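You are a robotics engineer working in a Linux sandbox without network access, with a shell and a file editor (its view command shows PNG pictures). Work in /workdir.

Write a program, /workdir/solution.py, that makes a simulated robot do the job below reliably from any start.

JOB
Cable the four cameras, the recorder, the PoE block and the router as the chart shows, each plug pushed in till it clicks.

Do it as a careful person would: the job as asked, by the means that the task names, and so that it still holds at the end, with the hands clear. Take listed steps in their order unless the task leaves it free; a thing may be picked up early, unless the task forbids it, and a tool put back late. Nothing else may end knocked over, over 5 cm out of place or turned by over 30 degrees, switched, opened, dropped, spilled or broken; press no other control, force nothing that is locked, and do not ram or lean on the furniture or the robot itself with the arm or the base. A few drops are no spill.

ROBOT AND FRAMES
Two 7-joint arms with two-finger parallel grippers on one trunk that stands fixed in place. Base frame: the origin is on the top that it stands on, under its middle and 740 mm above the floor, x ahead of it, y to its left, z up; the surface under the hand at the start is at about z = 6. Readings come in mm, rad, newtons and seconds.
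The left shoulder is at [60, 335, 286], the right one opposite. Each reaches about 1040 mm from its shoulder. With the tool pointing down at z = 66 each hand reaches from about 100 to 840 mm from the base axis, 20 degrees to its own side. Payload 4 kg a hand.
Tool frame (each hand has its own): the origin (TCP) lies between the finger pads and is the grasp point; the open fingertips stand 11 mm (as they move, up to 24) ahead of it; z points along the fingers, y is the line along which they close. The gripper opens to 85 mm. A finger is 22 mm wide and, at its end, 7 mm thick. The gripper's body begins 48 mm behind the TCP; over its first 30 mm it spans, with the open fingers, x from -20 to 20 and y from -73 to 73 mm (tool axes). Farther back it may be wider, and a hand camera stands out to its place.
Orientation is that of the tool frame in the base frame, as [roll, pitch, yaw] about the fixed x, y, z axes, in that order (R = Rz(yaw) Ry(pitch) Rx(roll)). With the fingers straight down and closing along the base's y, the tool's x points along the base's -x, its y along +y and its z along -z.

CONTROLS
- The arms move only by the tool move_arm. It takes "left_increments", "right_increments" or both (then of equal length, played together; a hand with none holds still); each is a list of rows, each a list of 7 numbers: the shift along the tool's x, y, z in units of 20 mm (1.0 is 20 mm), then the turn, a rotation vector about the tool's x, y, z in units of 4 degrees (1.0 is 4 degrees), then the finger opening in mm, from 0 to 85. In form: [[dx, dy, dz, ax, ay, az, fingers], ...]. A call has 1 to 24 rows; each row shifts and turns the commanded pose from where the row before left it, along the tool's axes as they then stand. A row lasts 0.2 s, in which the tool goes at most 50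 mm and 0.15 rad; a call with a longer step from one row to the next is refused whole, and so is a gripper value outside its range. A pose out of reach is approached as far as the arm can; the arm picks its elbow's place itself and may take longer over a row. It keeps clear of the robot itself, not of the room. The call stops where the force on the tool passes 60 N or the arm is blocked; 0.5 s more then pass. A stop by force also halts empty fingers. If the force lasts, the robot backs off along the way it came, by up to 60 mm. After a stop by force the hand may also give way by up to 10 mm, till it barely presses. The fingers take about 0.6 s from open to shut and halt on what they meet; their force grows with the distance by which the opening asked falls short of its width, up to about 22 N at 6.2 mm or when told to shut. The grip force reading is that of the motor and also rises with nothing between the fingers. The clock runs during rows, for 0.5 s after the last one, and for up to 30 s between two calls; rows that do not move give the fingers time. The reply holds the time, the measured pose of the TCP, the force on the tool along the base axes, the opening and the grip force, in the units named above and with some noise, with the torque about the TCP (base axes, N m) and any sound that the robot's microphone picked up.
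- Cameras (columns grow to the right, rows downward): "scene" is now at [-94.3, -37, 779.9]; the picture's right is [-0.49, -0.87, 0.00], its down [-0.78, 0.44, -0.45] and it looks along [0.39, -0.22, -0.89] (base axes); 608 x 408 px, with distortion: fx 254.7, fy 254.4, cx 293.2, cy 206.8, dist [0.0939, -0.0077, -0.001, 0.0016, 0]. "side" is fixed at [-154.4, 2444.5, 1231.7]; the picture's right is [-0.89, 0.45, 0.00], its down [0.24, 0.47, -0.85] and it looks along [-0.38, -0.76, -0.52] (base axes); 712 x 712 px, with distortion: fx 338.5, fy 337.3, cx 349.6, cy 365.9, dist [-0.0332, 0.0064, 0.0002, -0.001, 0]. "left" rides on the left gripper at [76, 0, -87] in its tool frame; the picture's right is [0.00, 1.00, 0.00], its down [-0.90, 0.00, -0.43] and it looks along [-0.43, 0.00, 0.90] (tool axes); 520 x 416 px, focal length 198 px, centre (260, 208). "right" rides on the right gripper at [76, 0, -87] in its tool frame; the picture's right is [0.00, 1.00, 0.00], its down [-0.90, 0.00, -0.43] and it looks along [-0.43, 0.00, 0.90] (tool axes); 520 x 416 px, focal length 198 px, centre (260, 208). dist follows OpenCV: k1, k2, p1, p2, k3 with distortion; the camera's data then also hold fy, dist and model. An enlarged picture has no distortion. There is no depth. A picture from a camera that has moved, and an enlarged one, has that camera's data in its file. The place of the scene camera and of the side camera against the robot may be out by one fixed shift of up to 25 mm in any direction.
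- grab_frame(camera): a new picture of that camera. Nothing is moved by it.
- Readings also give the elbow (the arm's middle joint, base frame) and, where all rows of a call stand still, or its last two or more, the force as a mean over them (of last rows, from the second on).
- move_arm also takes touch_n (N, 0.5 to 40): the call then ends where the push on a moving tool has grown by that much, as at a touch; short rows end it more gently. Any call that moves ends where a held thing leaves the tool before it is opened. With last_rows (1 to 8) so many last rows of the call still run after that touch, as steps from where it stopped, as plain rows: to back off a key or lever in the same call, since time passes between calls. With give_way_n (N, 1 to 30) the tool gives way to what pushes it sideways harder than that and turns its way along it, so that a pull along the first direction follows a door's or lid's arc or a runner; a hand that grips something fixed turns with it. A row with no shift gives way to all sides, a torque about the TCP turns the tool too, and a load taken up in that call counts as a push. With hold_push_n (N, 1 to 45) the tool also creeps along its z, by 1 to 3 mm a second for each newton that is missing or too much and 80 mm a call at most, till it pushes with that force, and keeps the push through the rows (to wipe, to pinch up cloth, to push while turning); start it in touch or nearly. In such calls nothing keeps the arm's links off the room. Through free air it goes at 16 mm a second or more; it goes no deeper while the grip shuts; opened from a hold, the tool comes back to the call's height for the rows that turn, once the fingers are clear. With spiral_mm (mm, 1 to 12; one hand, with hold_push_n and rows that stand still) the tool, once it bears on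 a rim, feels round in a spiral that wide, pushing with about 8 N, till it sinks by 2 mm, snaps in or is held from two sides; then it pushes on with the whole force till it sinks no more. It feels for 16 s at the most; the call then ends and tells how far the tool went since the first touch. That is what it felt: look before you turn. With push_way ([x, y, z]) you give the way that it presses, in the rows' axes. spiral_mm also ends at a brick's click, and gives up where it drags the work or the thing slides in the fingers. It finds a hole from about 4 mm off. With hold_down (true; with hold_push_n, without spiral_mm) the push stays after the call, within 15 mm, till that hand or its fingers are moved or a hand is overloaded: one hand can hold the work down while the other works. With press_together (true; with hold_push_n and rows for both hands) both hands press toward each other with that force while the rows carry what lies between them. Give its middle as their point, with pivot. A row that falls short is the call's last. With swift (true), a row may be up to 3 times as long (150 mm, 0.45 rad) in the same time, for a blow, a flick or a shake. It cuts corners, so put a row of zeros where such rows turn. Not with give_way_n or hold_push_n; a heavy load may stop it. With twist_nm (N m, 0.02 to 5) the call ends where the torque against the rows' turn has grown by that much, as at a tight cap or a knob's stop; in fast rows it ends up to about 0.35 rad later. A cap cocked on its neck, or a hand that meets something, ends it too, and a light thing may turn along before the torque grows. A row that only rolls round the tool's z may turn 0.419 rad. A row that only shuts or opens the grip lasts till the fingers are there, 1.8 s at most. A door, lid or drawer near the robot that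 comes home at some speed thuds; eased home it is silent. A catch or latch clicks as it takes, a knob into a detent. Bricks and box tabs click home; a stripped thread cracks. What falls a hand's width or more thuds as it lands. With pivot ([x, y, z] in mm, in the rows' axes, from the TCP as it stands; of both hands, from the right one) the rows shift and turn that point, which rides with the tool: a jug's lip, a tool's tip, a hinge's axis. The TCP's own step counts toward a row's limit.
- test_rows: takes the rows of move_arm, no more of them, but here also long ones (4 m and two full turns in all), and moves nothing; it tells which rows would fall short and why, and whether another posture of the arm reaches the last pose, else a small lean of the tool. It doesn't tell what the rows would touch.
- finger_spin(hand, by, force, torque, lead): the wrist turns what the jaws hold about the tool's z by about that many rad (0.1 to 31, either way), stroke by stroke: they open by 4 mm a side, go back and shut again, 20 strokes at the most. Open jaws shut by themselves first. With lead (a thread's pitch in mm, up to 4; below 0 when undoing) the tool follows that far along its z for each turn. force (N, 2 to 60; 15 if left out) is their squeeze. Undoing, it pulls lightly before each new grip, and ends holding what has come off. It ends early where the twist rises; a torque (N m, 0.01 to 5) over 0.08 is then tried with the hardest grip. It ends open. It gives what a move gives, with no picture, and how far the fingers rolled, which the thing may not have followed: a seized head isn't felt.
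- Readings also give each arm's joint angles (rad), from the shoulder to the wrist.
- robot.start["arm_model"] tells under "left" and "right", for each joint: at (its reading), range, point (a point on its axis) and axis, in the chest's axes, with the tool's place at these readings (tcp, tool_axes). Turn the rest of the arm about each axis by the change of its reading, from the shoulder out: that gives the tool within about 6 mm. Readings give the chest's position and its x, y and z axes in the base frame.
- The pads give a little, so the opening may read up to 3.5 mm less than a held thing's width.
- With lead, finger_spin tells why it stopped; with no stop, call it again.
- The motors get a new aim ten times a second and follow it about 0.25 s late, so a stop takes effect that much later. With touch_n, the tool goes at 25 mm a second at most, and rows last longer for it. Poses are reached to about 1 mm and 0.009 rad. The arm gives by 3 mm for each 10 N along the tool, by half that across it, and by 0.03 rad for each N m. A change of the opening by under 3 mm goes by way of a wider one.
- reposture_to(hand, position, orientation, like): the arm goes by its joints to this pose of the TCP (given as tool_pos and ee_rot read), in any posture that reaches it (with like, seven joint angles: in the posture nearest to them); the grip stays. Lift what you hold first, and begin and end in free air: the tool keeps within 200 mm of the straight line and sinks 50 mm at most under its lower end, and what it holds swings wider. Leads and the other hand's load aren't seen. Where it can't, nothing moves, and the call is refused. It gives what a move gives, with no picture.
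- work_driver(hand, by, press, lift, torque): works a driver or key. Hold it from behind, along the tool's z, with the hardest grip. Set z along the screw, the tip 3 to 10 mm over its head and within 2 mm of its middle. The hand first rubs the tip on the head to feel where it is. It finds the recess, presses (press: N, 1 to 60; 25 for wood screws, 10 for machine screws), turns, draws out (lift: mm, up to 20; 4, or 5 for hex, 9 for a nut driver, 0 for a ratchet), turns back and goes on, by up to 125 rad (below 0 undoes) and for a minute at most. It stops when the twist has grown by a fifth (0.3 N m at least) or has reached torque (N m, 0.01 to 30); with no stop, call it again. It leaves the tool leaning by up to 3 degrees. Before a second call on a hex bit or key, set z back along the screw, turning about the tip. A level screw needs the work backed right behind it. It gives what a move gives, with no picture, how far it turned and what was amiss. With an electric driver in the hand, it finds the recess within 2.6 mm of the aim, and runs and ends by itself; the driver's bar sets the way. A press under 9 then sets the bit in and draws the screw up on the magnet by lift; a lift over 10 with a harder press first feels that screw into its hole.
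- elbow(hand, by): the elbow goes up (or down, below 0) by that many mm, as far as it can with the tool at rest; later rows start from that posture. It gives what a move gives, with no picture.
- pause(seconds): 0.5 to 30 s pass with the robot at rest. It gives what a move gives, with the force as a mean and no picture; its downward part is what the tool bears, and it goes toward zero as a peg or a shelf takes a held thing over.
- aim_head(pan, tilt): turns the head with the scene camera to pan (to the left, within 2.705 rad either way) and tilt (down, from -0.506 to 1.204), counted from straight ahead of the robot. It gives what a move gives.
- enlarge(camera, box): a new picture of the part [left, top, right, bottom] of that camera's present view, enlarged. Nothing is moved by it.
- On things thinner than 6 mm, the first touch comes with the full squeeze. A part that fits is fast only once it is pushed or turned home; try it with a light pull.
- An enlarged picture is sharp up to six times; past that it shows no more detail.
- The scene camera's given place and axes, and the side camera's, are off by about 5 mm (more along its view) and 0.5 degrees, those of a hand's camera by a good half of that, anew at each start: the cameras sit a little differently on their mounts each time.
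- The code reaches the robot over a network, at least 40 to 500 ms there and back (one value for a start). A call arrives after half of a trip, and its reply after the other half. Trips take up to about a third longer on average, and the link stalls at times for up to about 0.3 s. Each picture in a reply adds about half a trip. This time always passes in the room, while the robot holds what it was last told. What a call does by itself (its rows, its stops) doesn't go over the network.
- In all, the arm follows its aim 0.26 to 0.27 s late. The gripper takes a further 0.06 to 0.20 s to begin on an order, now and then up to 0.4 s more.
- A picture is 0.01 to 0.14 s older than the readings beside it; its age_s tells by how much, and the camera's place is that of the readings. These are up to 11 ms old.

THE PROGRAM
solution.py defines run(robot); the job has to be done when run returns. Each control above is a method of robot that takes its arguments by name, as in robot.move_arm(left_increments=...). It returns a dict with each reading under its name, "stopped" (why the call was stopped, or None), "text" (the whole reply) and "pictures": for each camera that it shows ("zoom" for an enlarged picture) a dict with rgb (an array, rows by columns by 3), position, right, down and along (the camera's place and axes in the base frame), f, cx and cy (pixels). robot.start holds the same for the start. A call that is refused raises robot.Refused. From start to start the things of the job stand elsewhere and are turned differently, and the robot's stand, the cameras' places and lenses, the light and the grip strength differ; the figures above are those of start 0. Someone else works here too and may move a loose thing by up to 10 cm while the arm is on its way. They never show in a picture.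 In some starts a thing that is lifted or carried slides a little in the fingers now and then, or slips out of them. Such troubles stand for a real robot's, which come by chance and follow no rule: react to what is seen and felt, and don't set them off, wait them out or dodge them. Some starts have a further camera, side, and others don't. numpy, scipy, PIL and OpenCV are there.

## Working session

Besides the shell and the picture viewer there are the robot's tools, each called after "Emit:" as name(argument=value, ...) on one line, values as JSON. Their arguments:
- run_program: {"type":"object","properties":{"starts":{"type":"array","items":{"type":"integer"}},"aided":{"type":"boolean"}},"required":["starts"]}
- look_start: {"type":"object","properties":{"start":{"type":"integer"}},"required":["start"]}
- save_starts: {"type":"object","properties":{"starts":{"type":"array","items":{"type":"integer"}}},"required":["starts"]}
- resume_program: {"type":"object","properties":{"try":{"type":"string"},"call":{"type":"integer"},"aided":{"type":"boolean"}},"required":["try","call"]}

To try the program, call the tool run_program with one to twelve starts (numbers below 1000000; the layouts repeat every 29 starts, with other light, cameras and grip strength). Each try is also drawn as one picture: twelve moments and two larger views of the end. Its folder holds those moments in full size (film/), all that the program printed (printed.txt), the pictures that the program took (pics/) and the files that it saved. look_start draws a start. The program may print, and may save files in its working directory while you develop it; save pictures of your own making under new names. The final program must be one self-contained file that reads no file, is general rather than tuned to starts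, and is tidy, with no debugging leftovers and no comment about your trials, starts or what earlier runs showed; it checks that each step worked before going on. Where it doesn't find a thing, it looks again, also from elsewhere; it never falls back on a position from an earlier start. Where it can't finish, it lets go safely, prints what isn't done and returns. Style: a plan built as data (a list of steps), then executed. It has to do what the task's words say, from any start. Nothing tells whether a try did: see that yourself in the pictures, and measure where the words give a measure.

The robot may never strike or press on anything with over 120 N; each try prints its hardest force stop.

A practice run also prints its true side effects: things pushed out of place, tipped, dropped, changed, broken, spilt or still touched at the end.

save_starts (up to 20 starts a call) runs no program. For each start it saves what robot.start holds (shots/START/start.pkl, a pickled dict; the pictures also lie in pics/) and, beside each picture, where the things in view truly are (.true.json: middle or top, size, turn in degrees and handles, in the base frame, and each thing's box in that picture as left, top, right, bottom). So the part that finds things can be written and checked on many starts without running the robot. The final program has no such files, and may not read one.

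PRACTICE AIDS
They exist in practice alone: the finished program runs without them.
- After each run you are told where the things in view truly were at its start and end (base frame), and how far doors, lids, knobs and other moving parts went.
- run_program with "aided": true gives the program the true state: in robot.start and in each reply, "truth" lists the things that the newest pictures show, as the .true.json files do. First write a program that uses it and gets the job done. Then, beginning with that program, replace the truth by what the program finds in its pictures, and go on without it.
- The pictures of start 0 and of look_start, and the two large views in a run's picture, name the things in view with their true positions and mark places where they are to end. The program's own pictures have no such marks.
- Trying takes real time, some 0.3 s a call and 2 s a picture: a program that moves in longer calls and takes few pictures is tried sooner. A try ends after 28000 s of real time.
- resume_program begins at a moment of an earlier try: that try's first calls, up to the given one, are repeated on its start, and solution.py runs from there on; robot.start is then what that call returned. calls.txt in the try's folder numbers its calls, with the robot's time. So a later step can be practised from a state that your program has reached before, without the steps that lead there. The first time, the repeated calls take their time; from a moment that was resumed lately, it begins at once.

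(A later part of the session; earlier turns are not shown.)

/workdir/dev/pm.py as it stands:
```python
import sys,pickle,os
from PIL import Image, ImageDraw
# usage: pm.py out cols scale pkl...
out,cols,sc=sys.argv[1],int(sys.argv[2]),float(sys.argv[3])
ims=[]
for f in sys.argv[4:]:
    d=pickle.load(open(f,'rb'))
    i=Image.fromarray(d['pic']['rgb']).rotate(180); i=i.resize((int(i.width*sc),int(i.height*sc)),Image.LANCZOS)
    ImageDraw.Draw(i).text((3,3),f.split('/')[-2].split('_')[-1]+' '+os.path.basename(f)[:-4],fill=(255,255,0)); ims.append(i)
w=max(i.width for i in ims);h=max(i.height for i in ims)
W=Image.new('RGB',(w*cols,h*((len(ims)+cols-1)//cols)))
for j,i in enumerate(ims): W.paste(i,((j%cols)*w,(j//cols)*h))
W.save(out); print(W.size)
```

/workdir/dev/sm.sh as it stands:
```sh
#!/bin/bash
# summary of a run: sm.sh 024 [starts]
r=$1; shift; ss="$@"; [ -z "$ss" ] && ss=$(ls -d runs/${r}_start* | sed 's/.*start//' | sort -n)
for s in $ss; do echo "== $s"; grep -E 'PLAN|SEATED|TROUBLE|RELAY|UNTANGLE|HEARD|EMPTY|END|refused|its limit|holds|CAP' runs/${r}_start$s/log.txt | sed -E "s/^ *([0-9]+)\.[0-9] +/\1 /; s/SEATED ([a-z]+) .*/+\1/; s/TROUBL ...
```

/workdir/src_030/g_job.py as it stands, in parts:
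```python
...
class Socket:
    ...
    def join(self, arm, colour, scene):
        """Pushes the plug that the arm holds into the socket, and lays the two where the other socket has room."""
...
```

```bash
cd /workdir; sed -n 431,850p src/g_job.py
```

```text
    return -1 if port == CHART[colour][0] else 1


def rest_of(colour, port):
    """Where, in the row's frame, the other plug comes to rest while only that port has its plug."""
    side = side_of(colour, port)
    return Pose.at(place_of(port) + (-52, 123 * side, 0), 20 * side).at_height(5)


def loop_of(colour):
    """Roughly where a lead lies once both its plugs are in."""
    left, right = (place_of(port)[1] for port in CHART[colour])
    around = np.linspace(0, np.pi, 60)
    depth = np.sqrt(180 ** 2 - (0.6 * (left - right)) ** 2)
    return np.column_stack([-depth * np.sqrt(np.abs(np.sin(around))), right + (left - right) * np.cos(around / 2) ** 2])


def within(point, colours):
    """Whether a point in the row's frame lies within the loop of one of those leads."""
    return any(cv2.pointPolygonTest(loop_of(colour).astype(np.float32), point[:2].tolist(), False) > 0 for colour in colours)


def laid(goal, aside):
    """A plug's way down to the goal from that far aside, on which its hanging lead falls into a U on that side."""
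    return [goal.level().ahead(40, aside).at_height(250), goal]


def landing(goal, aside):
    """The points that the other plug passes over meanwhile."""
    side = np.sign(aside)
    first, last = (-43, aside + 72 * side, 0), (-22, side * max(113, abs(aside) + 79), 0)
    return goal.level()(np.linspace(first, last, 4)[:, None] + PLUG_LINE @ turn(Z, 20 * side).T).reshape(-1, 3)


def toppled(goal, side):
    """The way down for a lead that is held by its cable: that hangs on its edge, and is led over to lie on that side."""
    return [goal.ahead(y=120 * side).at_height(230), goal.ahead(y=57 * side).at_height(110), goal]


def swung(start, goal, swing):
    """A plug's way low over the bench, turning by swing, and down to the goal."""
    return [Pose.at(start.p + (goal.p - start.p) * u, start.heading + swing * u, goal.angles[1] * u).at_height(70)
            for u in np.linspace(0, 1, 2 + int(abs(swing) / 60))] + [goal]


def lookouts(plug, lean):
    """The hand's poses for a look down on a plug, the better one first."""
    return [hand_at(plug.level()([55, 0, 0]), plug.heading, min(lean, 0)).at_height(128), poised(plug, lean).at_height(128)]


def poised(plug, lean):
    """The hand's pose before it comes down on a plug, from which it sees that from behind."""
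    return (plug.level() * plug_hold(lean)).moved(z=45)


class Lead:
    def __init__(self, cell, colour):
        self.cell, self.colour, self.ports = cell, colour, CHART[colour]
        self.home = np.array([SURVEY_X, np.mean([place_of(port)[1] for port in self.ports])])
        self.last_seen = self.home   # the middle of the view that shows its loose plugs best
        self.tried = []

    @property
    def open_ports(self):
        return [port for port in self.ports if port not in self.cell.seated]

    @property
    def anchor(self):
        """The port that one end is in already, if any."""
        return next((self.cell.port(port) for port in self.ports if port in self.cell.seated), None)

    def other_port(self, port):
        return self.ports[port == self.ports[0]]

    def is_due(self, port):
        """A loose socket gets its plug last, for it couldn't hold the lead in place."""
        return port not in SOCKETS or self.anchor is not None

    # ------------------------------------------------------------ finding it

    def is_anchored_at(self, point):
        ports = [self.cell.port(port) for port in self.ports if port in self.cell.seated - SOCKETS.keys()]
        return any((np.abs(port.inverse()(point)[:2]) < (45, 9)).all() for port in ports)

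    def loose_plugs(self, scene):
        """(score, pose) for the plugs that still lack their ports."""
        return [(score, plug) for score, plug in scene.plugs(self.colour)
                if score > 0.5 or not self.is_anchored_at(plug(BOOT * X))][:len(self.open_ports)]

    def note_place(self, points):
        self.last_seen = np.minimum(self.cell.row.inverse()(points).mean(0)[:2] - (50, 0), (SURVEY_X, FAR))

    def look_for(self):
        """The scene about the lead's ports, the scene that shows the lead best, and its loose plugs in that."""
        def is_near(a, b, mm):
            return np.linalg.norm((a - b) * (1.5, 1)) < mm

        tiles = sorted(np.array(TILES), key=lambda spot: abs(spot[1] - self.last_seen[1]))
        spots, visited, sights = [self.home, self.last_seen, *tiles], [], []
        while spots and len(sights) < 6:
            spot = spots.pop(0)
            if any(is_near(spot, other, 90) for other in visited):
                continue
            scene = self.cell.survey(spot)
            plugs, points = self.loose_plugs(scene), scene.plan.points[scene.lead(self.colour)]
            note('plugs', self.colour, [(round(float(score), 2), self.cell.row.inverse() * plug) for score, plug in plugs])  #dev
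            plain = [plug.p for score, plug in plugs if score > PLAIN]
            visited.append(spot)
            shown = len(points) > 600 or any(score > 0.53 for score, _ in plugs)
            sights.append(((shown, len(plain), len(points)), scene, plugs))
            if shown:
                self.note_place(plain or points + 50 * X)
                if plain and is_near(self.last_seen, spot, 160 if len(plain) == len(self.open_ports) else 90):
                    break
                spots = [self.last_seen, *([] if plain else spots)]
        return sights[0][1], *max(sights, key=lambda sight: sight[0])[1:]

    def port_for(self, scene, plug, others):
        """The port for a plug, by the leg of the lead's U that it ends, and whether that is plain to see."""
        if self.anchor is not None:
            return self.open_ports[0], True
        offset = (plug.inverse()(others[0].p)[1] - others[0].inverse()(plug.p)[1]) / 4 if others else scene.offset(self.colour, plug)
        return self.ports[int(offset > 0)], abs(offset) > 15

    # ------------------------------------------------------------ choosing what to do

    def swing(self, plug, port):
        """How far the plug is to turn on its way, so that the lead ends without a loop."""
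        heading = wrapped(plug.heading - self.cell.row.heading)
        if self.anchor is None:
            return -heading
        bent = 90 if plug.p[1] > self.anchor.p[1] else 270
        return (0 if port == self.ports[0] else 360) - (bent + wrapped(heading - bent))

    def trip(self, plug, way, arms, leans):
        """How the plug can be picked up and taken along the way, or None."""
        hands = sorted(itertools.product(arms, leans), key=lambda hand: 20 * arms.index(hand[0]) + abs(hand[1]))
        for rank, (arm, lean) in itertools.product((0, 1), hands):
            lookout = lookouts(plug, lean)[rank]
            if arm.can([lookout, poised(plug, lean), *(pose * plug_hold(lean) for pose in (lying(plug), *way))]):
                return Trip(arm, lean, lookout, way)
        return None

    def lifted(self, plug, way_down):
        """A plug's way when its whole lead goes along; that is first drawn forward from under any lead that is in its ports."""
        spot, way = self.cell.row.inverse()(plug.p), []
        spans = [[place_of(port)[1] for port in ports] for ports in CHART.values() if self.cell.seated & set(ports)]
        if -230 < spot[0] < -30 and any(right - 30 < spot[1] < left + 30 for left, right in spans):
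            plug = plug.level().moved(x=-25 - spot[0]).at_height(100)
            way = [plug]
        turned = Pose(plug.p, way_down[0].R).moved(x=min(0, way_down[0].p[0] - plug.p[0]))
        return [*way, *(pose.level().at_height(HANG) for pose in (plug, turned, way_down[0])), *way_down]

    def best_landing(self, home, port):
        """How much room the other plug has when the lead is laid before that port, and from how far aside to lay it."""
        room, goal = home.room(but=self.colour), self.cell.port(port).ahead(-TIP - 20)
        return max((min(28, home.plan.value(room, landing(goal, aside)).min()) - abs(abs(aside) - 45) / 10, aside)
                   for aside in side_of(self.colour, port) * np.array([15, 30, 45, 60]))

    def trip_to(self, plug, port, aside):
        """How the plug can be taken from the bench to a stop before its port, and then into that; or None."""
        inside = self.cell.port(port).ahead(SEATED - TIP)
        stop = self.cell.row * STANDBY if port in SOCKETS else inside.ahead(-SEATED - 10)
        if self.anchor is None:
            way = [*self.lifted(plug, laid(stop.ahead(-10).at_height(45), aside)), stop, inside]
        else:
            way = [*swung(plug, stop, self.swing(plug, port)), inside]
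        if port in SOCKETS:
            return self.trip(plug, way, [self.cell.right], [JOIN_LEAN])
        return self.trip(plug, way, self.cell.arms_for((plug.p[1] + inside.p[1]) / 2), PORT_LEANS)

    def is_trapped(self, plug):
        """Whether a plug lies within the loop of a lead that is in its ports."""
        return within(self.cell.row.inverse()(plug.p), [colour for colour, ports in CHART.items() if self.cell.seated >= set(ports)])

    def picks(self, home, scene, plugs):
        """The ways to get hold of the lead, each with a cost."""
        trapped = any(self.is_trapped(plug) for _, plug in plugs)
        for score, plug in plugs:
            port, sure = self.port_for(scene, plug, [other for plain, other in plugs if other is not plug and plain > PLAIN])
            room, aside = self.best_landing(home, port)
            trip = self.trip_to(plug, port, aside) if sure and self.is_due(port) else None
            cost = 3 * (score < PLAIN) + min(6, boot_grip(scene, plug, self.colour, trip.lean if trip else 0).entries[0].cost)
            if trip is None:
                cost += 6
            elif self.anchor is None:
                cost += abs(trip.lean) / 20 + min(4, (28 - room) / 5) + 4 * (trapped and not self.is_trapped(plug))
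            yield Pick(cost, plug, port, 'boot', trip)
            yield Pick(11 + 3 * (score < PLAIN), plug, port, 'cable', None)
        for end in scene.cable_ends(self.colour):
            if self.anchor is None or np.linalg.norm(end.p - self.anchor.p) > 50:
                yield Pick(16, end, self.port_for(scene, end, [])[0], 'end', None)

    def choose(self, picks):
        """The cheapest pick, shunning what was tried in vain."""
        def cost(pick):
            return pick.cost + 4 * sum(np.linalg.norm(pick.plug.p - old.plug.p) < 15 and pick.kind == old.kind for old in self.tried)

        pick = min(picks, key=cost, default=None)
        if pick is None:
            raise Trouble(f'the {self.colour} lead was not found')
        note('pick', cost(pick), pick.port, self.cell.row.inverse() * pick.plug, pick.kind, pick.trip and (pick.trip.arm.name, pick.trip.lean))  #dev
        self.tried.append(pick)
        return pick

    # ------------------------------------------------------------ doing it

    def look_down(self, plug, trip):
        """The scene close around a plug."""
        arm = trip.arm
        arm.other.park()
        arm.travel(arm.pose.at_height(max(arm.pose.p[2], 150)), trip.lookout.at_height(150), trip.lookout, opening=28,
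                   then=[poised(plug, trip.lean), *(pose * plug_hold(trip.lean) for pose in (lying(plug), *trip.way))])
        middle = plug([-20, 0, 0])
        view = arm.look(middle, 210)
        keep(view, 'above_' + self.colour, guess=(plug.p, plug.R))  #dev
        return Scene(view, self.cell.row, middle[:2] - 85, middle[:2] + 85, 0.5)

    def inspect(self, scene, plug, trip):
        """Looks at a plug from behind as well; gives its pose, and whether its latch is up."""
        near = [pose for _, pose in scene.plugs(self.colour) if np.linalg.norm(pose.p - plug.p) < 25
                and abs(wrapped(pose.heading - plug.heading)) < 30]
        if not near:
            raise Trouble(f'the {self.colour} plug is no longer where it was seen')
        trip.arm.move(poised(near[0], trip.lean), rest=1)
        views = [scene.view, trip.arm.look(near[0].p, 90)]
        keep(views[1], 'behind_' + self.colour, guess=(near[0].p, near[0].R))  #dev
        pattern = plug_pattern(self.colour, 1.2)
        plug, score = pattern.fit(views, near[0].moved(z=3), (5, 4, 6, 15, 15, 8), (1.5, 0.7))
        plug, share = pattern.refine(views, plug, plug, (5, 5, 5, 10, 10, 10))
        latch = with_latch(Pattern(), 1.2).scores(views, plug, np.zeros((1, 6)), 0.7)[0]
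        note('inspect', self.colour, self.cell.row.inverse() * plug, score, share, latch)  #dev
        return (plug, True) if latch > 0.27 else (near[0], False)

    def advance(self):
        """Takes a loose plug into its port, or else lays it so that this can be done."""
        note('ADVANCE', self.colour, self.open_ports, 'call', getattr(self.cell, 'n', 0))  #dev
        home, wide, plugs = self.look_for()
        _, plug, port, kind, direct = self.choose(self.picks(home, wide, plugs))
        trip = direct or self.trip(plug, [], self.cell.arms_for(plug.p[1]), RELAY_LEANS)
        if trip is None:
            raise Trouble(f'no hand reaches the {self.colour} plug')
        scene, upside_down = self.look_down(plug, trip), kind == 'end'
        if kind == 'boot':
            plug, latch_up = self.inspect(scene, plug, trip)
            if not latch_up:
                kind, upside_down = 'cable', not scene.is_crossed(plug, self.colour, 0)
        if kind == 'boot' and direct:
            self.connect(trip, scene, plug, port, home)
        else:
            port = self.other_port(port) if upside_down and self.anchor is None else port
            grip_on = boot_grip if kind == 'boot' else cable_grip
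            self.relay(wide, scene, plug, port, (grip_on(scene, plug, self.colour, lean) for lean in RELAY_LEANS))

    def connect(self, trip, scene, plug, port, home):
        """Picks a plug up and pushes it into its port."""
        arm = trip.arm
        pick_up(arm, scene, plug, self.colour, boot_grip(scene, plug, self.colour, trip.lean))
        see_held(arm, self.colour)
        if port in SOCKETS and lean_of(arm.load) < JOIN_LEAN - 6:
            raise Trouble(f'the {self.colour} plug has turned in the fingers')
        carry(arm, trip.way[:-1], then=trip.way[-1:])
        self.last_seen = self.home
        if port in SOCKETS:
            self.cell.sockets[port].join(arm, self.colour, home)
        else:
            plug_in(self.cell, arm, self.colour, port)
        note('SEATED', self.colour, port)  #dev

    def relay(self, wide, scene, plug, port, grips):
        """Lays a plug at a clear place, as the one for that port."""
        start = lying(plug)
        hands = ((arm, grip) for grip in grips if grip for arm in self.cell.arms_for(start.p[1]))
        hands = list(itertools.islice(((arm, grip) for arm, grip in hands if arm.can([start * grip.hold])), 4))
        for spot, (arm, grip) in itertools.product(self.clear_spots(wide, plug, port), hands):
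            over = spot.moved(z=20)
            if self.anchor is not None:
                way = swung(start, over, wrapped(spot.heading - start.heading))
            else:
                side = side_of(self.colour, port)
                way = self.lifted(start, laid(over, 35 * side) if grip.width > 10 else toppled(over, side))
            route = [pose * grip.hold for pose in (start.moved(z=45), start, *way, spot)]
            if arm.can(route):
                break
        else:
            raise Trouble(f'the {self.colour} plug cannot be laid elsewhere')
        note('RELAY', arm.name, grip.width, lean_of(grip.hold.inverse()), 'to', self.cell.row.inverse() * spot, port)  #dev
        arm.other.park()
        arm.travel(arm.pose.at_height(max(arm.pose.p[2], 110)), route[0].at_height(110), route[0], then=route[1:])
        pick_up(arm, scene, plug, self.colour, grip)
        self.note_place([spot.p])
        carry(arm, way, then=[spot])
        put_down(arm, 5.5)
        let_go(arm)

    def clear_spots(self, scene, plug, port):
        """Poses at which the plug would lie free, the best for its way to the port first."""
        room, goal = scene.room(but=self.colour), self.cell.port(port).ahead(-75)
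        if self.anchor is not None:
            rest = self.cell.row * rest_of(self.colour, self.other_port(port))
            spots = [rest.ahead(x, y) for x in (0, -30, -60) for y in (0, -20, 20)]
            return sorted(spots, key=lambda spot: -min(28, scene.plan.value(room, spot(PLUG_LINE)).min()))
        points = scene.plan.points[::12, ::12].reshape(-1, 3)
        points = points[np.abs(self.cell.row.inverse()(points)[:, 0] + 105) < 60]
        lines = np.vstack([PLUG_LINE, PLUG_LINE + (-22, 114 * side_of(self.colour, port), 0)])
        spots, chosen = [], []
        for part in (1, 0.7, 0.4):
            facing = Pose.at((0, 0, 0), plug.heading + np.clip(self.swing(plug, port) * part, -130, 130))
            clear = scene.plan.value(room, points[:, None] + facing(lines)).min(1)
            worth = np.minimum(clear, 28) - np.linalg.norm(points - goal.p, axis=1) / 12 + 4 * part
            spots += [(value, facing.moved(*point)) for value, point in zip(worth, points)]
        for _, spot in sorted(spots, key=lambda entry: -entry[0]):
            if len(chosen) < 24 and all(np.linalg.norm(spot.p - other.p) + abs(wrapped(spot.heading - other.heading)) > 45
                                        for other in chosen):
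                chosen.append(spot)
        return chosen


# ---------------------------------------------------------------- the plan

Step = namedtuple('Step', 'action arguments')

# Pairs of leads of which the first is better plugged in before the second, and how much that counts.
RATHER_FIRST = {('orange', 'red'): 100, ('orange', 'white'): 4, ('red', 'white'): 4, ('black', 'pink'): 3}

# A loose lead in the row's frame: its left and right boot (None if hidden), its points, and how much of others lies on it.
Lie = namedtuple('Lie', 'boots points under')


def hindrance(lies, colour, earlier):
    """How hard a lead is to deal with when the earlier ones are plugged in and the rest still lie loose."""
    def crowding(point, things, reach):
        return 1 if point is None else np.clip((reach - cdist([point], np.vstack([[(FAR, FAR)], *things])).min()) / 16, 0, 1)

    later = set(CHART) - earlier - {colour}
    cost = sum(RATHER_FIRST.get((colour, other), 0) for other in earlier)
    if colour not in lies:
        return cost + len(later)
    loops, loose = [loop_of(other) for other in earlier], [lies[other].points for other in later if other in lies]
    boots = [5 * crowding(boot, loops + loose, 26) + 1.5 * (boot is not None and within(boot, earlier)) for boot in lies[colour].boots]
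    rests = [rest_of(colour, port)(-10 * X)[:2] for port in CHART[colour]]
    rests = [6 * crowding(rest, loops, 34) + 3 * crowding(rest, loose, 26) for rest in rests]
    cost += min(sum(lies[colour].under[other] for other in later) / 8, 5)
    if CHART[colour][0] not in SOCKETS:
        return cost + min(np.add(boots, rests))
    before_sockets = any(((points[:, 0] > -55) & (np.abs(points[:, 1] - 86) < 35)).any() for points in loose)
    return cost + min(boots[0] + 4, boots[1]) + rests[1] + 4 * before_sockets


class Job:
    def __init__(self, robot):
        self.cell = Cell(robot)
        self.leads = {colour: Lead(self.cell, colour) for colour in CHART}

    def see_leads(self):
        """How each lead lies, from the view that shows it best."""
        lies, ranks, to_row = {}, {}, self.cell.row.inverse()
        for spot in TILES:
            scene = self.cell.survey(spot)
            for colour, lead in self.leads.items():
                plugs = [plug for score, plug in scene.plugs(colour)[:2] if score > PLAIN]
                boots = {lead.port_for(scene, plug, [other for other in plugs if other is not plug])[0]: to_row(plug(BOOT * X))[:2]
                         for plug in plugs}
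                rank = len(boots), -sum(abs(y - spot[1]) for _, y in boots.values())
                if rank > ranks.get(colour, (0, 0)):
                    ranks[colour] = rank
                    lead.note_place([plug.p for plug in plugs])
                    lies[colour] = Lie([boots.get(port) for port in lead.ports],
                                       to_row(scene.plan.points[scene.lead(colour)])[::7, :2], scene.lying_on(colour))
        return lies

    def make_plan(self):
        """The steps: the leads in the order that hinders least, a look over the work, and what is left."""
        lies = self.see_leads()
        self.cell.attempt(self.cell.sockets['camera C'].check_caught)
        costs = {(colour, earlier): hindrance(lies, colour, earlier) for colour in CHART for count in range(len(CHART))
                 for earlier in map(frozenset, itertools.combinations(set(CHART) - {colour}, count))}
        order = min(itertools.permutations(CHART),
                    key=lambda order: sum(costs[colour, frozenset(order[:i])] for i, colour in enumerate(order)))
        note('PLAN', [(colour, round(float(costs[colour, frozenset(order[:i])]), 1)) for i, colour in enumerate(order)])  #dev
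        connecting = [Step(self.connect, (colour,)) for colour in order]
        checking = [Step(self.cell.attempt, (self.check, spot)) for spot in TILES]
        return [*connecting * 3, *checking, *connecting * 3]

    def connect(self, colour):
        """Works on a lead till it is in, or has failed twice."""
        lead, failures = self.leads[colour], 0
        for _ in range(5):
            if lead.open_ports and failures < 2:
                failures += not self.cell.attempt(lead.advance)

    def check(self, spot):
        """Takes back each port about that spot which is empty while a plug of its lead lies loose."""
        scene = self.cell.survey(spot)
        for colour, ports in CHART.items():
            empty = {port for port in ports if port in PORTS and scene.is_empty(self.cell.port(port), colour)}
            if empty & self.cell.seated: note('EMPTY', colour, empty)  #dev
            if empty & self.cell.seated and any(score > 0.5 for score, _ in scene.plugs(colour)):
                self.cell.seated -= empty


CAP = 1900  #dev
def run(robot):
    job = Job(robot)
    try:
        job.cell.learn()
        for step in job.make_plan():
            step.action(*step.arguments)
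    except Trouble as trouble:
        print(trouble)
    for arm in (job.cell.left, job.cell.right):
        job.cell.free(arm)
        with suppress(Trouble):
            arm.park()
    missing = [f'{colour} to {port}' for colour, lead in job.leads.items() for port in lead.open_ports]
    note('END', missing)  #dev
    print('not done: ' + ', '.join(missing) if missing else 'all plugs are in')
```

```bash
cd /workdir; ls runs | tail -40; ls dev; cat dev/off.py; cat dev/s2.sh dev/lg.sh dev/pp.sh; grep -h " held " runs/030_*/log.txt | grep -v socket | awk '{print $(NF-3), $(NF-2)}' | sort -n | head -40
```

```text
026_start23
026_start3
026_start4
026_start5
026_start6
026_start9
027_start6
028_start10
028_start13
028_start14
028_start17
028_start19
028_start2
028_start21
028_start27
028_start4
028_start5
028_start7
028_start9
029_start13
029_start14
029_start17
029_start23
029_start25
029_start26
029_start4
029_start6
029_start8
030_start13
030_start14
030_start17
030_start19
030_start2
030_start21
030_start23
030_start27
030_start4
030_start5
030_start7
030_start9
b.sh
ba.py
build.sh
cal4.npy
drift.py
fake.py
g_job_old.txt
geo.py
kin.py
lay.py
lg.sh
lib0.py
lib1.py
lint.py
mont.py
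off.py
pm.py
pp.sh
rows.pkl
s2.sh
second.py
sm.sh
sub.py
sv.py
t1.py
t2.py
t_a.py
t_b.py
t_black.py
t_cal.py
t_det.py
t_ev.py
t_flip.py
t_ins.py
t_join.py
t_kin.py
t_lay.py
t_lay2.py
t_left.py
t_lock.py
t_pivot.py
t_ray.py
t_reach.py
t_roll.py
t_rollk.py
t_row.py
t_smoke.py
t_sock.py
t_socks.py
t_stack.py
t_tr.py
t_tri.py
t_why.py
takes.py
tr.py
wh.py
import sys,pickle,glob,json,os
sys.path.insert(0,'/workdir')
import numpy as np
np.set_printoptions(precision=2,suppress=True,linewidth=170)
src=''.join(open(f'/workdir/src/{p}.py').read() for p in os.environ.get('PARTS','a_base b_pattern c_things c_plugs c_sockets d_arm').split())
exec(compile(src,'parts','exec'))
def note(*a): 
    if VERB[0]: print(*a)
VERB=[False]
def load(f,corr=None,opening=85,**k):
    d=pickle.load(open(f,'rb'))
    v=View(d['pic'],d.get('opening',opening),corr if corr is not None else Pose(*d['corr']),d.get('shift',np.zeros(3))); v.d=d; v.name=f
    if d.get('row') is not None: v.row=Pose(*d['row'])
    return v
from PIL import Image, ImageDraw
def cal_run(r,h,row):
    vs=[load(f'/workdir/runs/{r}/{h}_cal{i}.pkl',Pose()) for i in range(4)]
    px=[find_marks(v,row) for v in vs]
    def un(x): return Pose(x[:3],Rotation.from_rotvec(np.radians(x[3:6])).as_matrix()),Pose.at([*x[6:8],x[9]],x[8])
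    def mis(x):
        c,P=un(x); out=[x[:3]/3,x[3:6]/.3,x[9:]/1.5]
        for v,p in zip(vs,px):
            v.camera=v.given*c; out.append((v.project(P(RECORDER_MARKS))-p).ravel()/.15)
        return np.concatenate(out)
    return un(least_squares(mis,[0]*6+[*row.p[:2],0,0]).x)
def patch(v,frame,o,ex,ey,w,h,res,step=5,label=''):
    """ortho patch; o = local point at top-left, ex/ey unit local directions"""
    i,j=np.meshgrid(np.arange(int(w/res)),np.arange(int(h/res)))
    o,ex,ey=map(lambda a:np.array(a,float),(o,ex,ey))
    P=frame(o+i[...,None]*res*ex+j[...,None]*res*ey)
    I=Image.fromarray(v.sample(v.rgb,P)); d=ImageDraw.Draw(I)
    for t in np.arange(-1000,1000,1.0):
        u=(t-o@np.abs(ex))*ex.sum()/res
        if 0<=u<I.width:
            d.line([u,0,u,3 if t%step else 8],fill=(255,0,0))
            if t%step==0: d.text((u+2,8),'%g'%t,fill=(255,0,0))
        u=(t-o@np.abs(ey))*ey.sum()/res
        if 0<=u<I.height:
            d.line([0,u,3 if t%step else 8,u],fill=(255,0,0))
            if t%step==0: d.text((10,u-5),'%g'%t,fill=(255,0,0))
    d.text((30,I.height-12),label,fill=(0,255,0))
    return np.array(I)
def sheet(ims,cols,out='/workdir/v/a.png'):
    h=max(i.shape[0] for i in ims); w=max(i.shape[1] for i in ims)
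    W=np.zeros((h*((len(ims)+cols-1)//cols),w*cols,3),np.uint8)
    for j,i in enumerate(ims): W[j//cols*h:j//cols*h+i.shape[0],j%cols*w:j%cols*w+i.shape[1]]=i
    Image.fromarray(W).save(out); print(W.shape)
exec(compile(open('/workdir/src/e_scene.py').read(),'scene','exec'))
PAL={'white':(255,255,255),'black':(0,255,0),'red':(255,0,0),'orange':(255,160,0),'pink':(255,150,220),'purple':(120,0,255)}
def draw(sc,scale=1,label=''):
    im=sc.view.sample(sc.view.rgb,sc.plan.points); m=np.full_like(im,70); m[~sc.open]=30
    for c,k in sc.masks.items(): m[k]=PAL[c]
    o=np.hstack([im[::-1,::-1],m[::-1,::-1]]); I=Image.fromarray(cv2.resize(o,None,fx=scale,fy=scale,interpolation=cv2.INTER_AREA)); ImageDraw.Draw(I).text((2,2),label,fill=(255,255,0)); return np.array(I)
def whole(files,scale=1.0,label=''):
    vs=[load(f) for f in files]; row=vs[0].row
    pl=Plan(row.p[:2]+(-330,-650),row.p[:2]+(90,330),5,1/scale); out=np.zeros(pl.points.shape,np.uint8); best=np.full(pl.points.shape[:2],1e9)
    for v in vs:
        d=np.abs(pl.points[...,1]-v.camera.p[1])+1e6*~v.shows(pl.points); k=(d<best)&(d<1e6); out[k]=v.sample(v.rgb,pl.points)[k]; best[k]=d[k]
    I=Image.fromarray(out[::-1,::-1]); ImageDraw.Draw(I).text((2,2),label,fill=(255,255,0)); return np.array(I)
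#!/bin/bash
dev/sm.sh "$@" | sed 's/RELAY \(.\)[a-z]* \([0-9]*\) [^;]*/R\1\2/g; s/PLAN \[\([^;]*\)\]/P \1/; s/ arm has no room for its way/-noroom/g; s/a cable was caught on its way/CAUGHT/g; s/ hand lost what it held/-lost/g; s/something lay in fingers way/inway/g; s/fingers did not shut on thing as they should/badshut/g; s/ hand did not get where it was sent/-notthere/g; s/ plug is no longer where it was seen/-gone/g; s/ plug does not sit well in fingers/-sitsbad/g; s/socket of camera //g; s/ plug cannot be laid elsewhere/-nolay/g; s/no hand reaches /noreach-/g' | python3 -c "
import sys,re
for l in sys.stdin:
    out=[];prev=None;n=0
    for e in l.rstrip().split(';'):
        k=re.sub(r'^\d+ ','',e)
        if k==prev and k[:1]!='+': n+=1; continue
        if n: out[-1]+=' x%d'%(n+1)
        n=0; prev=k; out.append(e)
    print(';'.join(out))"
#!/bin/bash
# usage: lg.sh run from to [extra exclude]
awk -v a=$2 -v b=$3 '$1>=a && $1<=b' runs/$1/log.txt | grep -v "travel\|marks\|calibration\|stopped\|letter\|costs\|PLAN\|harder\|opening${4:+\\|$4}" | sed 's/np.float64//g; s/ -0.0 0.0>/>/g; s/ 5.1 |/ |/g' | cut -c1-140
#!/bin/bash
# pp.sh run cols scale start:num ...
r=$1;c=$2;s=$3;shift 3; f=""
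for a in "$@"; do f="$f $(ls runs/${r}_start${a%%:*}/$(printf %03d ${a##*:})_*.pkl)"; done
python3 dev/pm.py v/a.png $c $s $f
-179.8> [0.3,
-179.4> [-0.7,
0.1 0.01
0.36 0.21
0.38 0.2
0.39 0.39
0.4 0.48
0.4 0.5
0.41 0.41
0.42 0.42
0.42 0.52
0.42 0.54
0.44 0.52
0.44 0.54
0.44 0.61
0.44 0.62
0.45 0.51
0.45 0.51
0.46 0.54
0.47 0.56
0.47 0.65
0.48 0.56
0.48 0.57
0.48 0.66
0.49 0.6
0.49 0.62
0.49 0.71
0.49 0.74
0.5 0.69
0.53 0.62
0.53 0.8
0.53 0.86
0.54 0.65
0.54 0.69
0.55 0.7
0.55 0.72
0.55 0.75
0.55 0.82
0.56 0.66
0.56 0.66
```

```bash
cd /workdir; grep -H " held [a-z]* <" runs/030_*/log.txt | grep -v socket | awk '$(NF-3)<0.5' | sed 's/runs.030_start//; s/.log.txt//' | cut -c1-110; for s in 19; do grep -B1 " held orange" runs/030_start$s/log.txt | cut -c1-120; done
```

```text
13: 227.5 held orange <-0.8 -0.1 0.1 | 0.6 4.6 -0.2> 0.47 0.56 front 4.57
13: 699.2 held red <-1.3 -0.1 -0.9 | -0.0 3.7 -0.3> 0.48 0.57 front 4.98
14: 281.1 held orange <-1.4 0.7 -1.0 | 0.6 1.3 0.2> 0.39 0.39 front 4.23
14: 704.1 held red <-1.5 0.2 -1.0 | 0.4 8.4 0.6> 0.42 0.54 front 4.31
17: 265.2 held orange <-1.0 -0.3 -0.2 | 0.1 8.1 -0.2> 0.46 0.54 front 3.1
17: 295.0 held orange <-0.5 0.2 -0.0 | -0.0 3.7 -0.2> 0.44 0.54 front 4.0
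17: 387.1 held orange <-0.6 0.0 -0.3 | 0.3 1.1 -0.5> 0.49 0.6 front 4.49
17: 745.7 held red <-0.6 -0.1 -0.7 | 0.4 -1.0 0.0> 0.48 0.56 front 4.48
19: 263.4 held orange <-0.8 -0.3 1.0 | -0.5 18.8 0.3> 0.38 0.2 front 2.1
19: 315.3 held orange <-0.6 -0.0 1.3 | -0.7 11.7 -0.5> 0.36 0.21 front 1.91
19: 593.2 held red <-0.7 -0.2 1.1 | 0.3 9.5 0.4> 0.44 0.61 front 3.64
2: 254.0 held orange <-0.7 -0.3 0.9 | -0.1 8.1 -0.1> 0.44 0.62 front 4.66
2: 778.0 held red <-0.2 -0.5 1.4 | -0.2 2.1 -0.2> 0.45 0.51 front 3.92
21: 274.8 held orange <-1.3 -0.2 -0.7 | -0.1 -1.0 -0.2> 0.42 0.52 front 5.3
21: 806.8 held red <-1.3 0.2 -0.4 | 0.1 -0.9 -0.2> 0.45 0.51 front 4.69
23: 267.8 held orange <-0.7 -0.1 0.5 | -0.3 2.4 -0.5> 0.42 0.42 front 2.98
23: 661.4 held orange <-0.8 -0.2 0.1 | -0.8 5.4 -0.1> 0.4 0.48 front 3.73
23:1155.6 held red <-0.2 0.1 0.5 | 0.1 1.9 0.1> 0.49 0.71 front 3.75
27: 283.1 held orange <-1.0 -0.2 0.1 | 0.3 7.8 0.0> 0.4 0.5 front 4.19
27: 698.8 held red <-0.5 -0.1 -0.4 | 0.2 -1.7 0.2> 0.49 0.74 front 4.51
4: 221.4 held orange <-0.3 -0.1 0.2 | -0.3 4.2 -0.1> 0.41 0.41 front 2.99
4: 556.4 held red <-0.8 -0.2 -0.0 | -0.0 -0.3 -0.1> 0.44 0.52 front 4.09
5:1133.8 held red <-0.4 -0.3 -0.2 | -0.1 0.0 -0.2> 0.48 0.66 front 6.97
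7: 413.1 held orange <-0.6 -0.3 -0.2 | 0.1 1.7 -0.1> 0.47 0.65 front 4.71
9: 410.2 held orange <-0.7 0.3 -0.4 | 0.2 0.7 -0.2> 0.49 0.62 front 4.62
9: 664.2 held red <-0.0 -0.6 0.1 | 1.1 0.7 -0.0> 0.1 0.01 front 2.77
 173.2 #19 held_orange
 173.2 held orange <0.3 -0.0 0.4 | -0.5 0.4 0.0> 0.71 0.95 front 5.36
 208.4 #20 held_orange
 208.4 held orange <0.3 -0.2 0.2 | -0.3 -0.2 0.0> 0.75 0.95 front 5.18
--
 263.4 #24 held_orange
 263.4 held orange <-0.8 -0.3 1.0 | -0.5 18.8 0.3> 0.38 0.2 front 2.1
--
 315.3 #28 held_orange
 315.3 held orange <-0.6 -0.0 1.3 | -0.7 11.7 -0.5> 0.36 0.21 front 1.91
```

```bash
cd /workdir; grep -B1 -H " held [a-z]* <" runs/030_start{19,14,9,4}/log.txt | grep -B1 -E " 0\.(1|3[0-9]|4[0-2]) 0\.[0-9]+ front" | grep '#' | sed 's/runs.030_start//; s/.log.txt//'; cat dev/pm.py
```

```text
19- 263.4 #24 held_orange
19- 315.3 #28 held_orange
14- 281.1 #24 held_orange
14- 704.1 #53 held_red
9- 664.2 #51 held_red
4- 221.4 #23 held_orange
import sys,pickle,os
from PIL import Image, ImageDraw
# usage: pm.py out cols scale pkl...
out,cols,sc=sys.argv[1],int(sys.argv[2]),float(sys.argv[3])
ims=[]
for f in sys.argv[4:]:
    d=pickle.load(open(f,'rb'))
    i=Image.fromarray(d['pic']['rgb']).rotate(180); i=i.resize((int(i.width*sc),int(i.height*sc)),Image.LANCZOS)
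    ImageDraw.Draw(i).text((3,3),f.split('/')[-2].split('_')[-1]+' '+os.path.basename(f)[:-4],fill=(255,255,0)); ims.append(i)
w=max(i.width for i in ims);h=max(i.height for i in ims)
W=Image.new('RGB',(w*cols,h*((len(ims)+cols-1)//cols)))
for j,i in enumerate(ims): W.paste(i,((j%cols)*w,(j//cols)*h))
W.save(out); print(W.size)
```

```bash
cd /workdir; dev/pp.sh 030 3 0.8 19:24 19:28 14:24 14:53 9:51 4:23
```

```text
(1248, 664)
```

View /workdir/v/a.png

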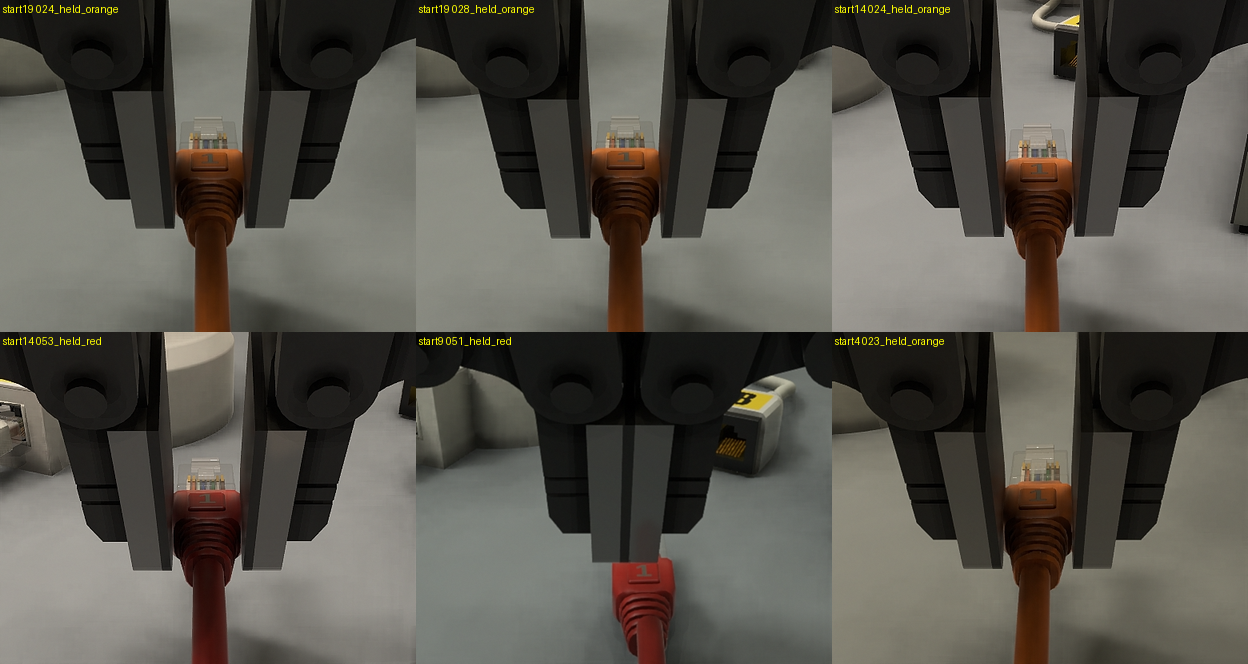

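```bash
cd /workdir; python3 - <<'E'
import glob,re
import numpy as np
fin=[];first=[]
for f in glob.glob('runs/030_*/log.txt')+glob.glob('runs/028_*/log.txt'):
    L=open(f).read().split('\n')
    for i,l in enumerate(L):
        m=re.search(r' held (\w+) <(.*?)\|(.*?)> (\S+) (\S+) front (\S+)',l)
        if m and 'socket' not in l:
            nxt=' '.join(L[i+1:i+3])
            e=(float(m[4]),float(m[5]),float(m[3].split()[1]),m[1],f[5:-8],l[:7])
            (fin if 'opening' in nxt or 'holder' in nxt else first).append(e)
print(len(fin),len(first))
for e in sorted(fin,key=lambda e:e[1])[:14]: print(e)
a=np.array([e[:3] for e in first])
for lo,hi in((0,.3),(.3,.5),(.5,.6),(.6,.7),(.7,.8),(.8,1.1)):
    k=(a[:,1]>=lo)&(a[:,1]<hi); print(lo,k.sum(),np.round(np.percentile(a[k,2],[5,25,50,75,95]),1))
E
```

```text
316 324
(0.53, 0.26, -6.7, 'orange', '028_start27', '1604.8 ')
(0.48, 0.28, 5.1, 'orange', '028_start27', '1675.8 ')
(0.42, 0.28, 6.8, 'orange', '028_start13', '1636.0 ')
(0.32, 0.28, 3.4, 'orange', '028_start13', '1709.1 ')
(0.52, 0.29, 1.0, 'orange', '028_start27', '1745.5 ')
(0.5, 0.29, -4.1, 'red', '028_start2', ' 864.6 ')
(0.48, 0.39, 12.0, 'red', '028_start2', ' 725.4 ')
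(0.53, 0.46, 12.6, 'red', '028_start10', '1464.1 ')
(0.48, 0.48, -7.9, 'red', '028_start2', ' 795.5 ')
(0.51, 0.49, 3.6, 'red', '028_start5', '1129.0 ')
(0.68, 0.59, 2.3, 'orange', '028_start10', '1260.3 ')
(0.66, 0.62, -7.1, 'red', '028_start7', ' 833.5 ')
(0.59, 0.62, 8.1, 'orange', '028_start17', '1152.3 ')
(0.63, 0.64, 4.2, 'orange', '030_start2', ' 398.2 ')
0 6 [-2.8  0.2  1.8  9.5 17. ]
0.3 26 [-0.1  3.   5.7  9.4 11.6]
0.5 18 [-2.6 -1.   1.9  4.4  8.1]
0.6 18 [-1.5 -0.6  0.6  1.6  8.3]
0.7 22 [-3.5 -0.6  0.2  0.9  1.9]
0.8 234 [-1.7  0.4  0.7  1.   3. ]
```

```bash
cd /workdir; dev/s2.sh 030 | cut -c1-900; grep -n "could not lean" -B8 runs/030_start23/log.txt | cut -c1-220 | head -40
```

```text
== 2
129 P orange 4.0 white 4.2 red 9.4 purple 0.0 black 0.0 pink 0.0;221 +orange;325 ! CAUGHT;436 +orange;548 +white;647 +white;753 +red;902 +red;1011 +purple;1088 +purple;1199 +black;1254 +black;1344 +pink;1404 +pink;1451 END [];
== 4
115 P orange 0.0 white 2.2 red 9.4 purple 0.0 black 0.0 pink 0.0;193 +orange;329 +orange;400 +white;446 +white;539 +red;645 +red;725 +purple;767 +purple;879 +black;942 +black;1035 +pink;1095 +pink;1132 END [];
== 5
126 P black 0.0 purple 0.0 orange 0.0 white 0.0 pink 1.5 red 9.4;241 +black;292 +black;399 +purple;459 +purple;521 +orange;653 +orange;749 +white;823 +white;939 +pink;975 +pink;1096 +red;1234 +red;1282 END [];
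== 7
138 P purple 0.0 orange 0.0 white 0.3 red 14.1 pink 0.0 black 3.0;240 +purple;280 +purple;381 +orange;511 +orange;591 +white;627 +white;649 Rr13 x2;822 +red;934 +red;1038 +pink;1092 +pink;1193 +black;1238 +black;1285 END [];
== 9
136 P white 4.0 orange 4.0 red 9.4 purple 0.0 black 0.0 pink 0.0;228 +white;277 +white;369 +orange;511 +orange;624 +red;664 ! red-sitsbad;813 +red;889 +purple;936 +purple;1058 +black;1097 +black;1192 +pink;1233 +pink;1268 END [];
== 13
125 P orange 0.0 white 0.0 red 9.4 purple 1.0 black 0.0 pink 1.8;194 +orange;268 HEARD thud;308 ! C does not sit well in fingers;408 +orange;510 +white;565 +white;679 +red;806 +red;877 +purple;927 +purple;1064 +black;1123 +black;1181 Rr13;1341 holds [11.63 0.02 1.3] [2.2 -0.1 0.2] 0;1347 +pink;1387 +pink;1433 END [];
== 14
149 P orange 0.0 white 4.5 red 13.9 purple 0.0 black 0.2 pink 0.0;244 +orange;419 +orange;522 +white;570 +white;682 +red;854 +red;958 +purple;1002 +purple;1149 +black;1203 +black;1236 ! pink-gone;1273 Rr13;1437 +pink;1482 +pink;1541 END [];
== 17
136 P orange 0.0 white 0.0 red 9.4 purple 0.0 black 0.0 pink 0.0;246 +orange;265 ! right-noroom;331 HEARD thud;376 ! C does not sit well in fingers;503 +orange;577 +white;626 +white;727 +red;814 ! B lay on its side;929 +red;1020 +purple;1056 +purple;1097 Rr13;1252 +black;1293 +black;1318 ! noreach-pink plug x6;1515 ! pink-nolay;1545 ! noreach-pink plug x5;1637 END [pink to PoE block 1 pink to camera D];
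== 19
137 P orange 0.0 white 0.0 red 9.5 purple 0.0 black 2.4 pink 0.0;229 +orange;263 ! orange-sitsbad x2;424 +white;468 +white;555 +red;697 +red;784 +purple;819 +purple;923 +black;977 +black;1135 +pink;1230 +pink;1247 ! noreach-orange plug x10;1358 END [orange to camera C];
== 21
148 P orange 0.0 white 0.0 pink 0.2 red 9.4 purple 0.0 black 4.5;235 +orange;374 +orange;462 +white;504 +white;634 +pink;683 +pink;774 +red;902 +red;985 +purple;1037 +purple;1129 ! black-sitsbad;1210 +black;1270 +black;1319 END [];
== 23
133 P orange 0.0 red 5.5 purple 0.0 white 6.0 black 0.0 pink 0.0;236 +orange;323 ! hand could not lean over C;396 ! hand has no room at C;460 stopped left force on passed its limit at 60 N ; commanded pose is now measured one <459.2 255.7 45.5 | 17;462 ! hand has no room at C;528 stopped left force on passed its limit at 60 N ; commanded pose is now measured one <471.8 265.8 45.3 | -1;530 ! hand has no room at C;564 stopped left force on passed its limit at 60 N ; commanded pose is now measured one <471.3 264.6 45.0 | 17;598 ! hand has no room at C x3;768 stopped left force on passed its limit at 60 N ; commanded pose is now measured one <482.9 280.1 45.2 | 17;802 ! hand has no room at C;849 stopped left force on passed its limit at 60 N ; commanded pose is now measured one <478.1 272.0 44.9 | 17;866 ! hand has no room at C;899 stopped left force on passed its limit at 60 N ; commanded p
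== 27
149 P orange 0.0 white 1.5 red 9.6 black 0.0 purple 0.0 pink 0.0;245 +orange;401 +orange;452 ! left-lost;534 +white;585 +white;679 +red;815 +red;906 +black;948 +black;1026 +purple;1079 +purple;1161 +pink;1224 +pink;1275 END [];
140- 294.2 gripped as 0.6 <146.3 90.5 7.7 | 9.0 -0.0 0.0>
141- 294.2 entry 0.0 28 0
142- 301.8 take left 21.5 [0.75, 1.1, -0.14] [-0.6, 0.6, -0.1] 1.9
143- 307.6 #27 raised
144- 312.5 PULLED True True
145- 312.5 #28 parted
146- 318.0 landed <11.4 93.1 5.8 | -0.2 0.3 0.2> [0.9, 0.0, 0.2]
147- 323.6    stopped left force on changed by as much as was asked; commanded pose now lies on row's line, as far along as got <438.5 246.0 29.2 | 179.9 15.2 179.6> [1.5, -0.4, 0.3]
148: 323.6 TROUBLE the hand could not lean over the socket of camera C
```

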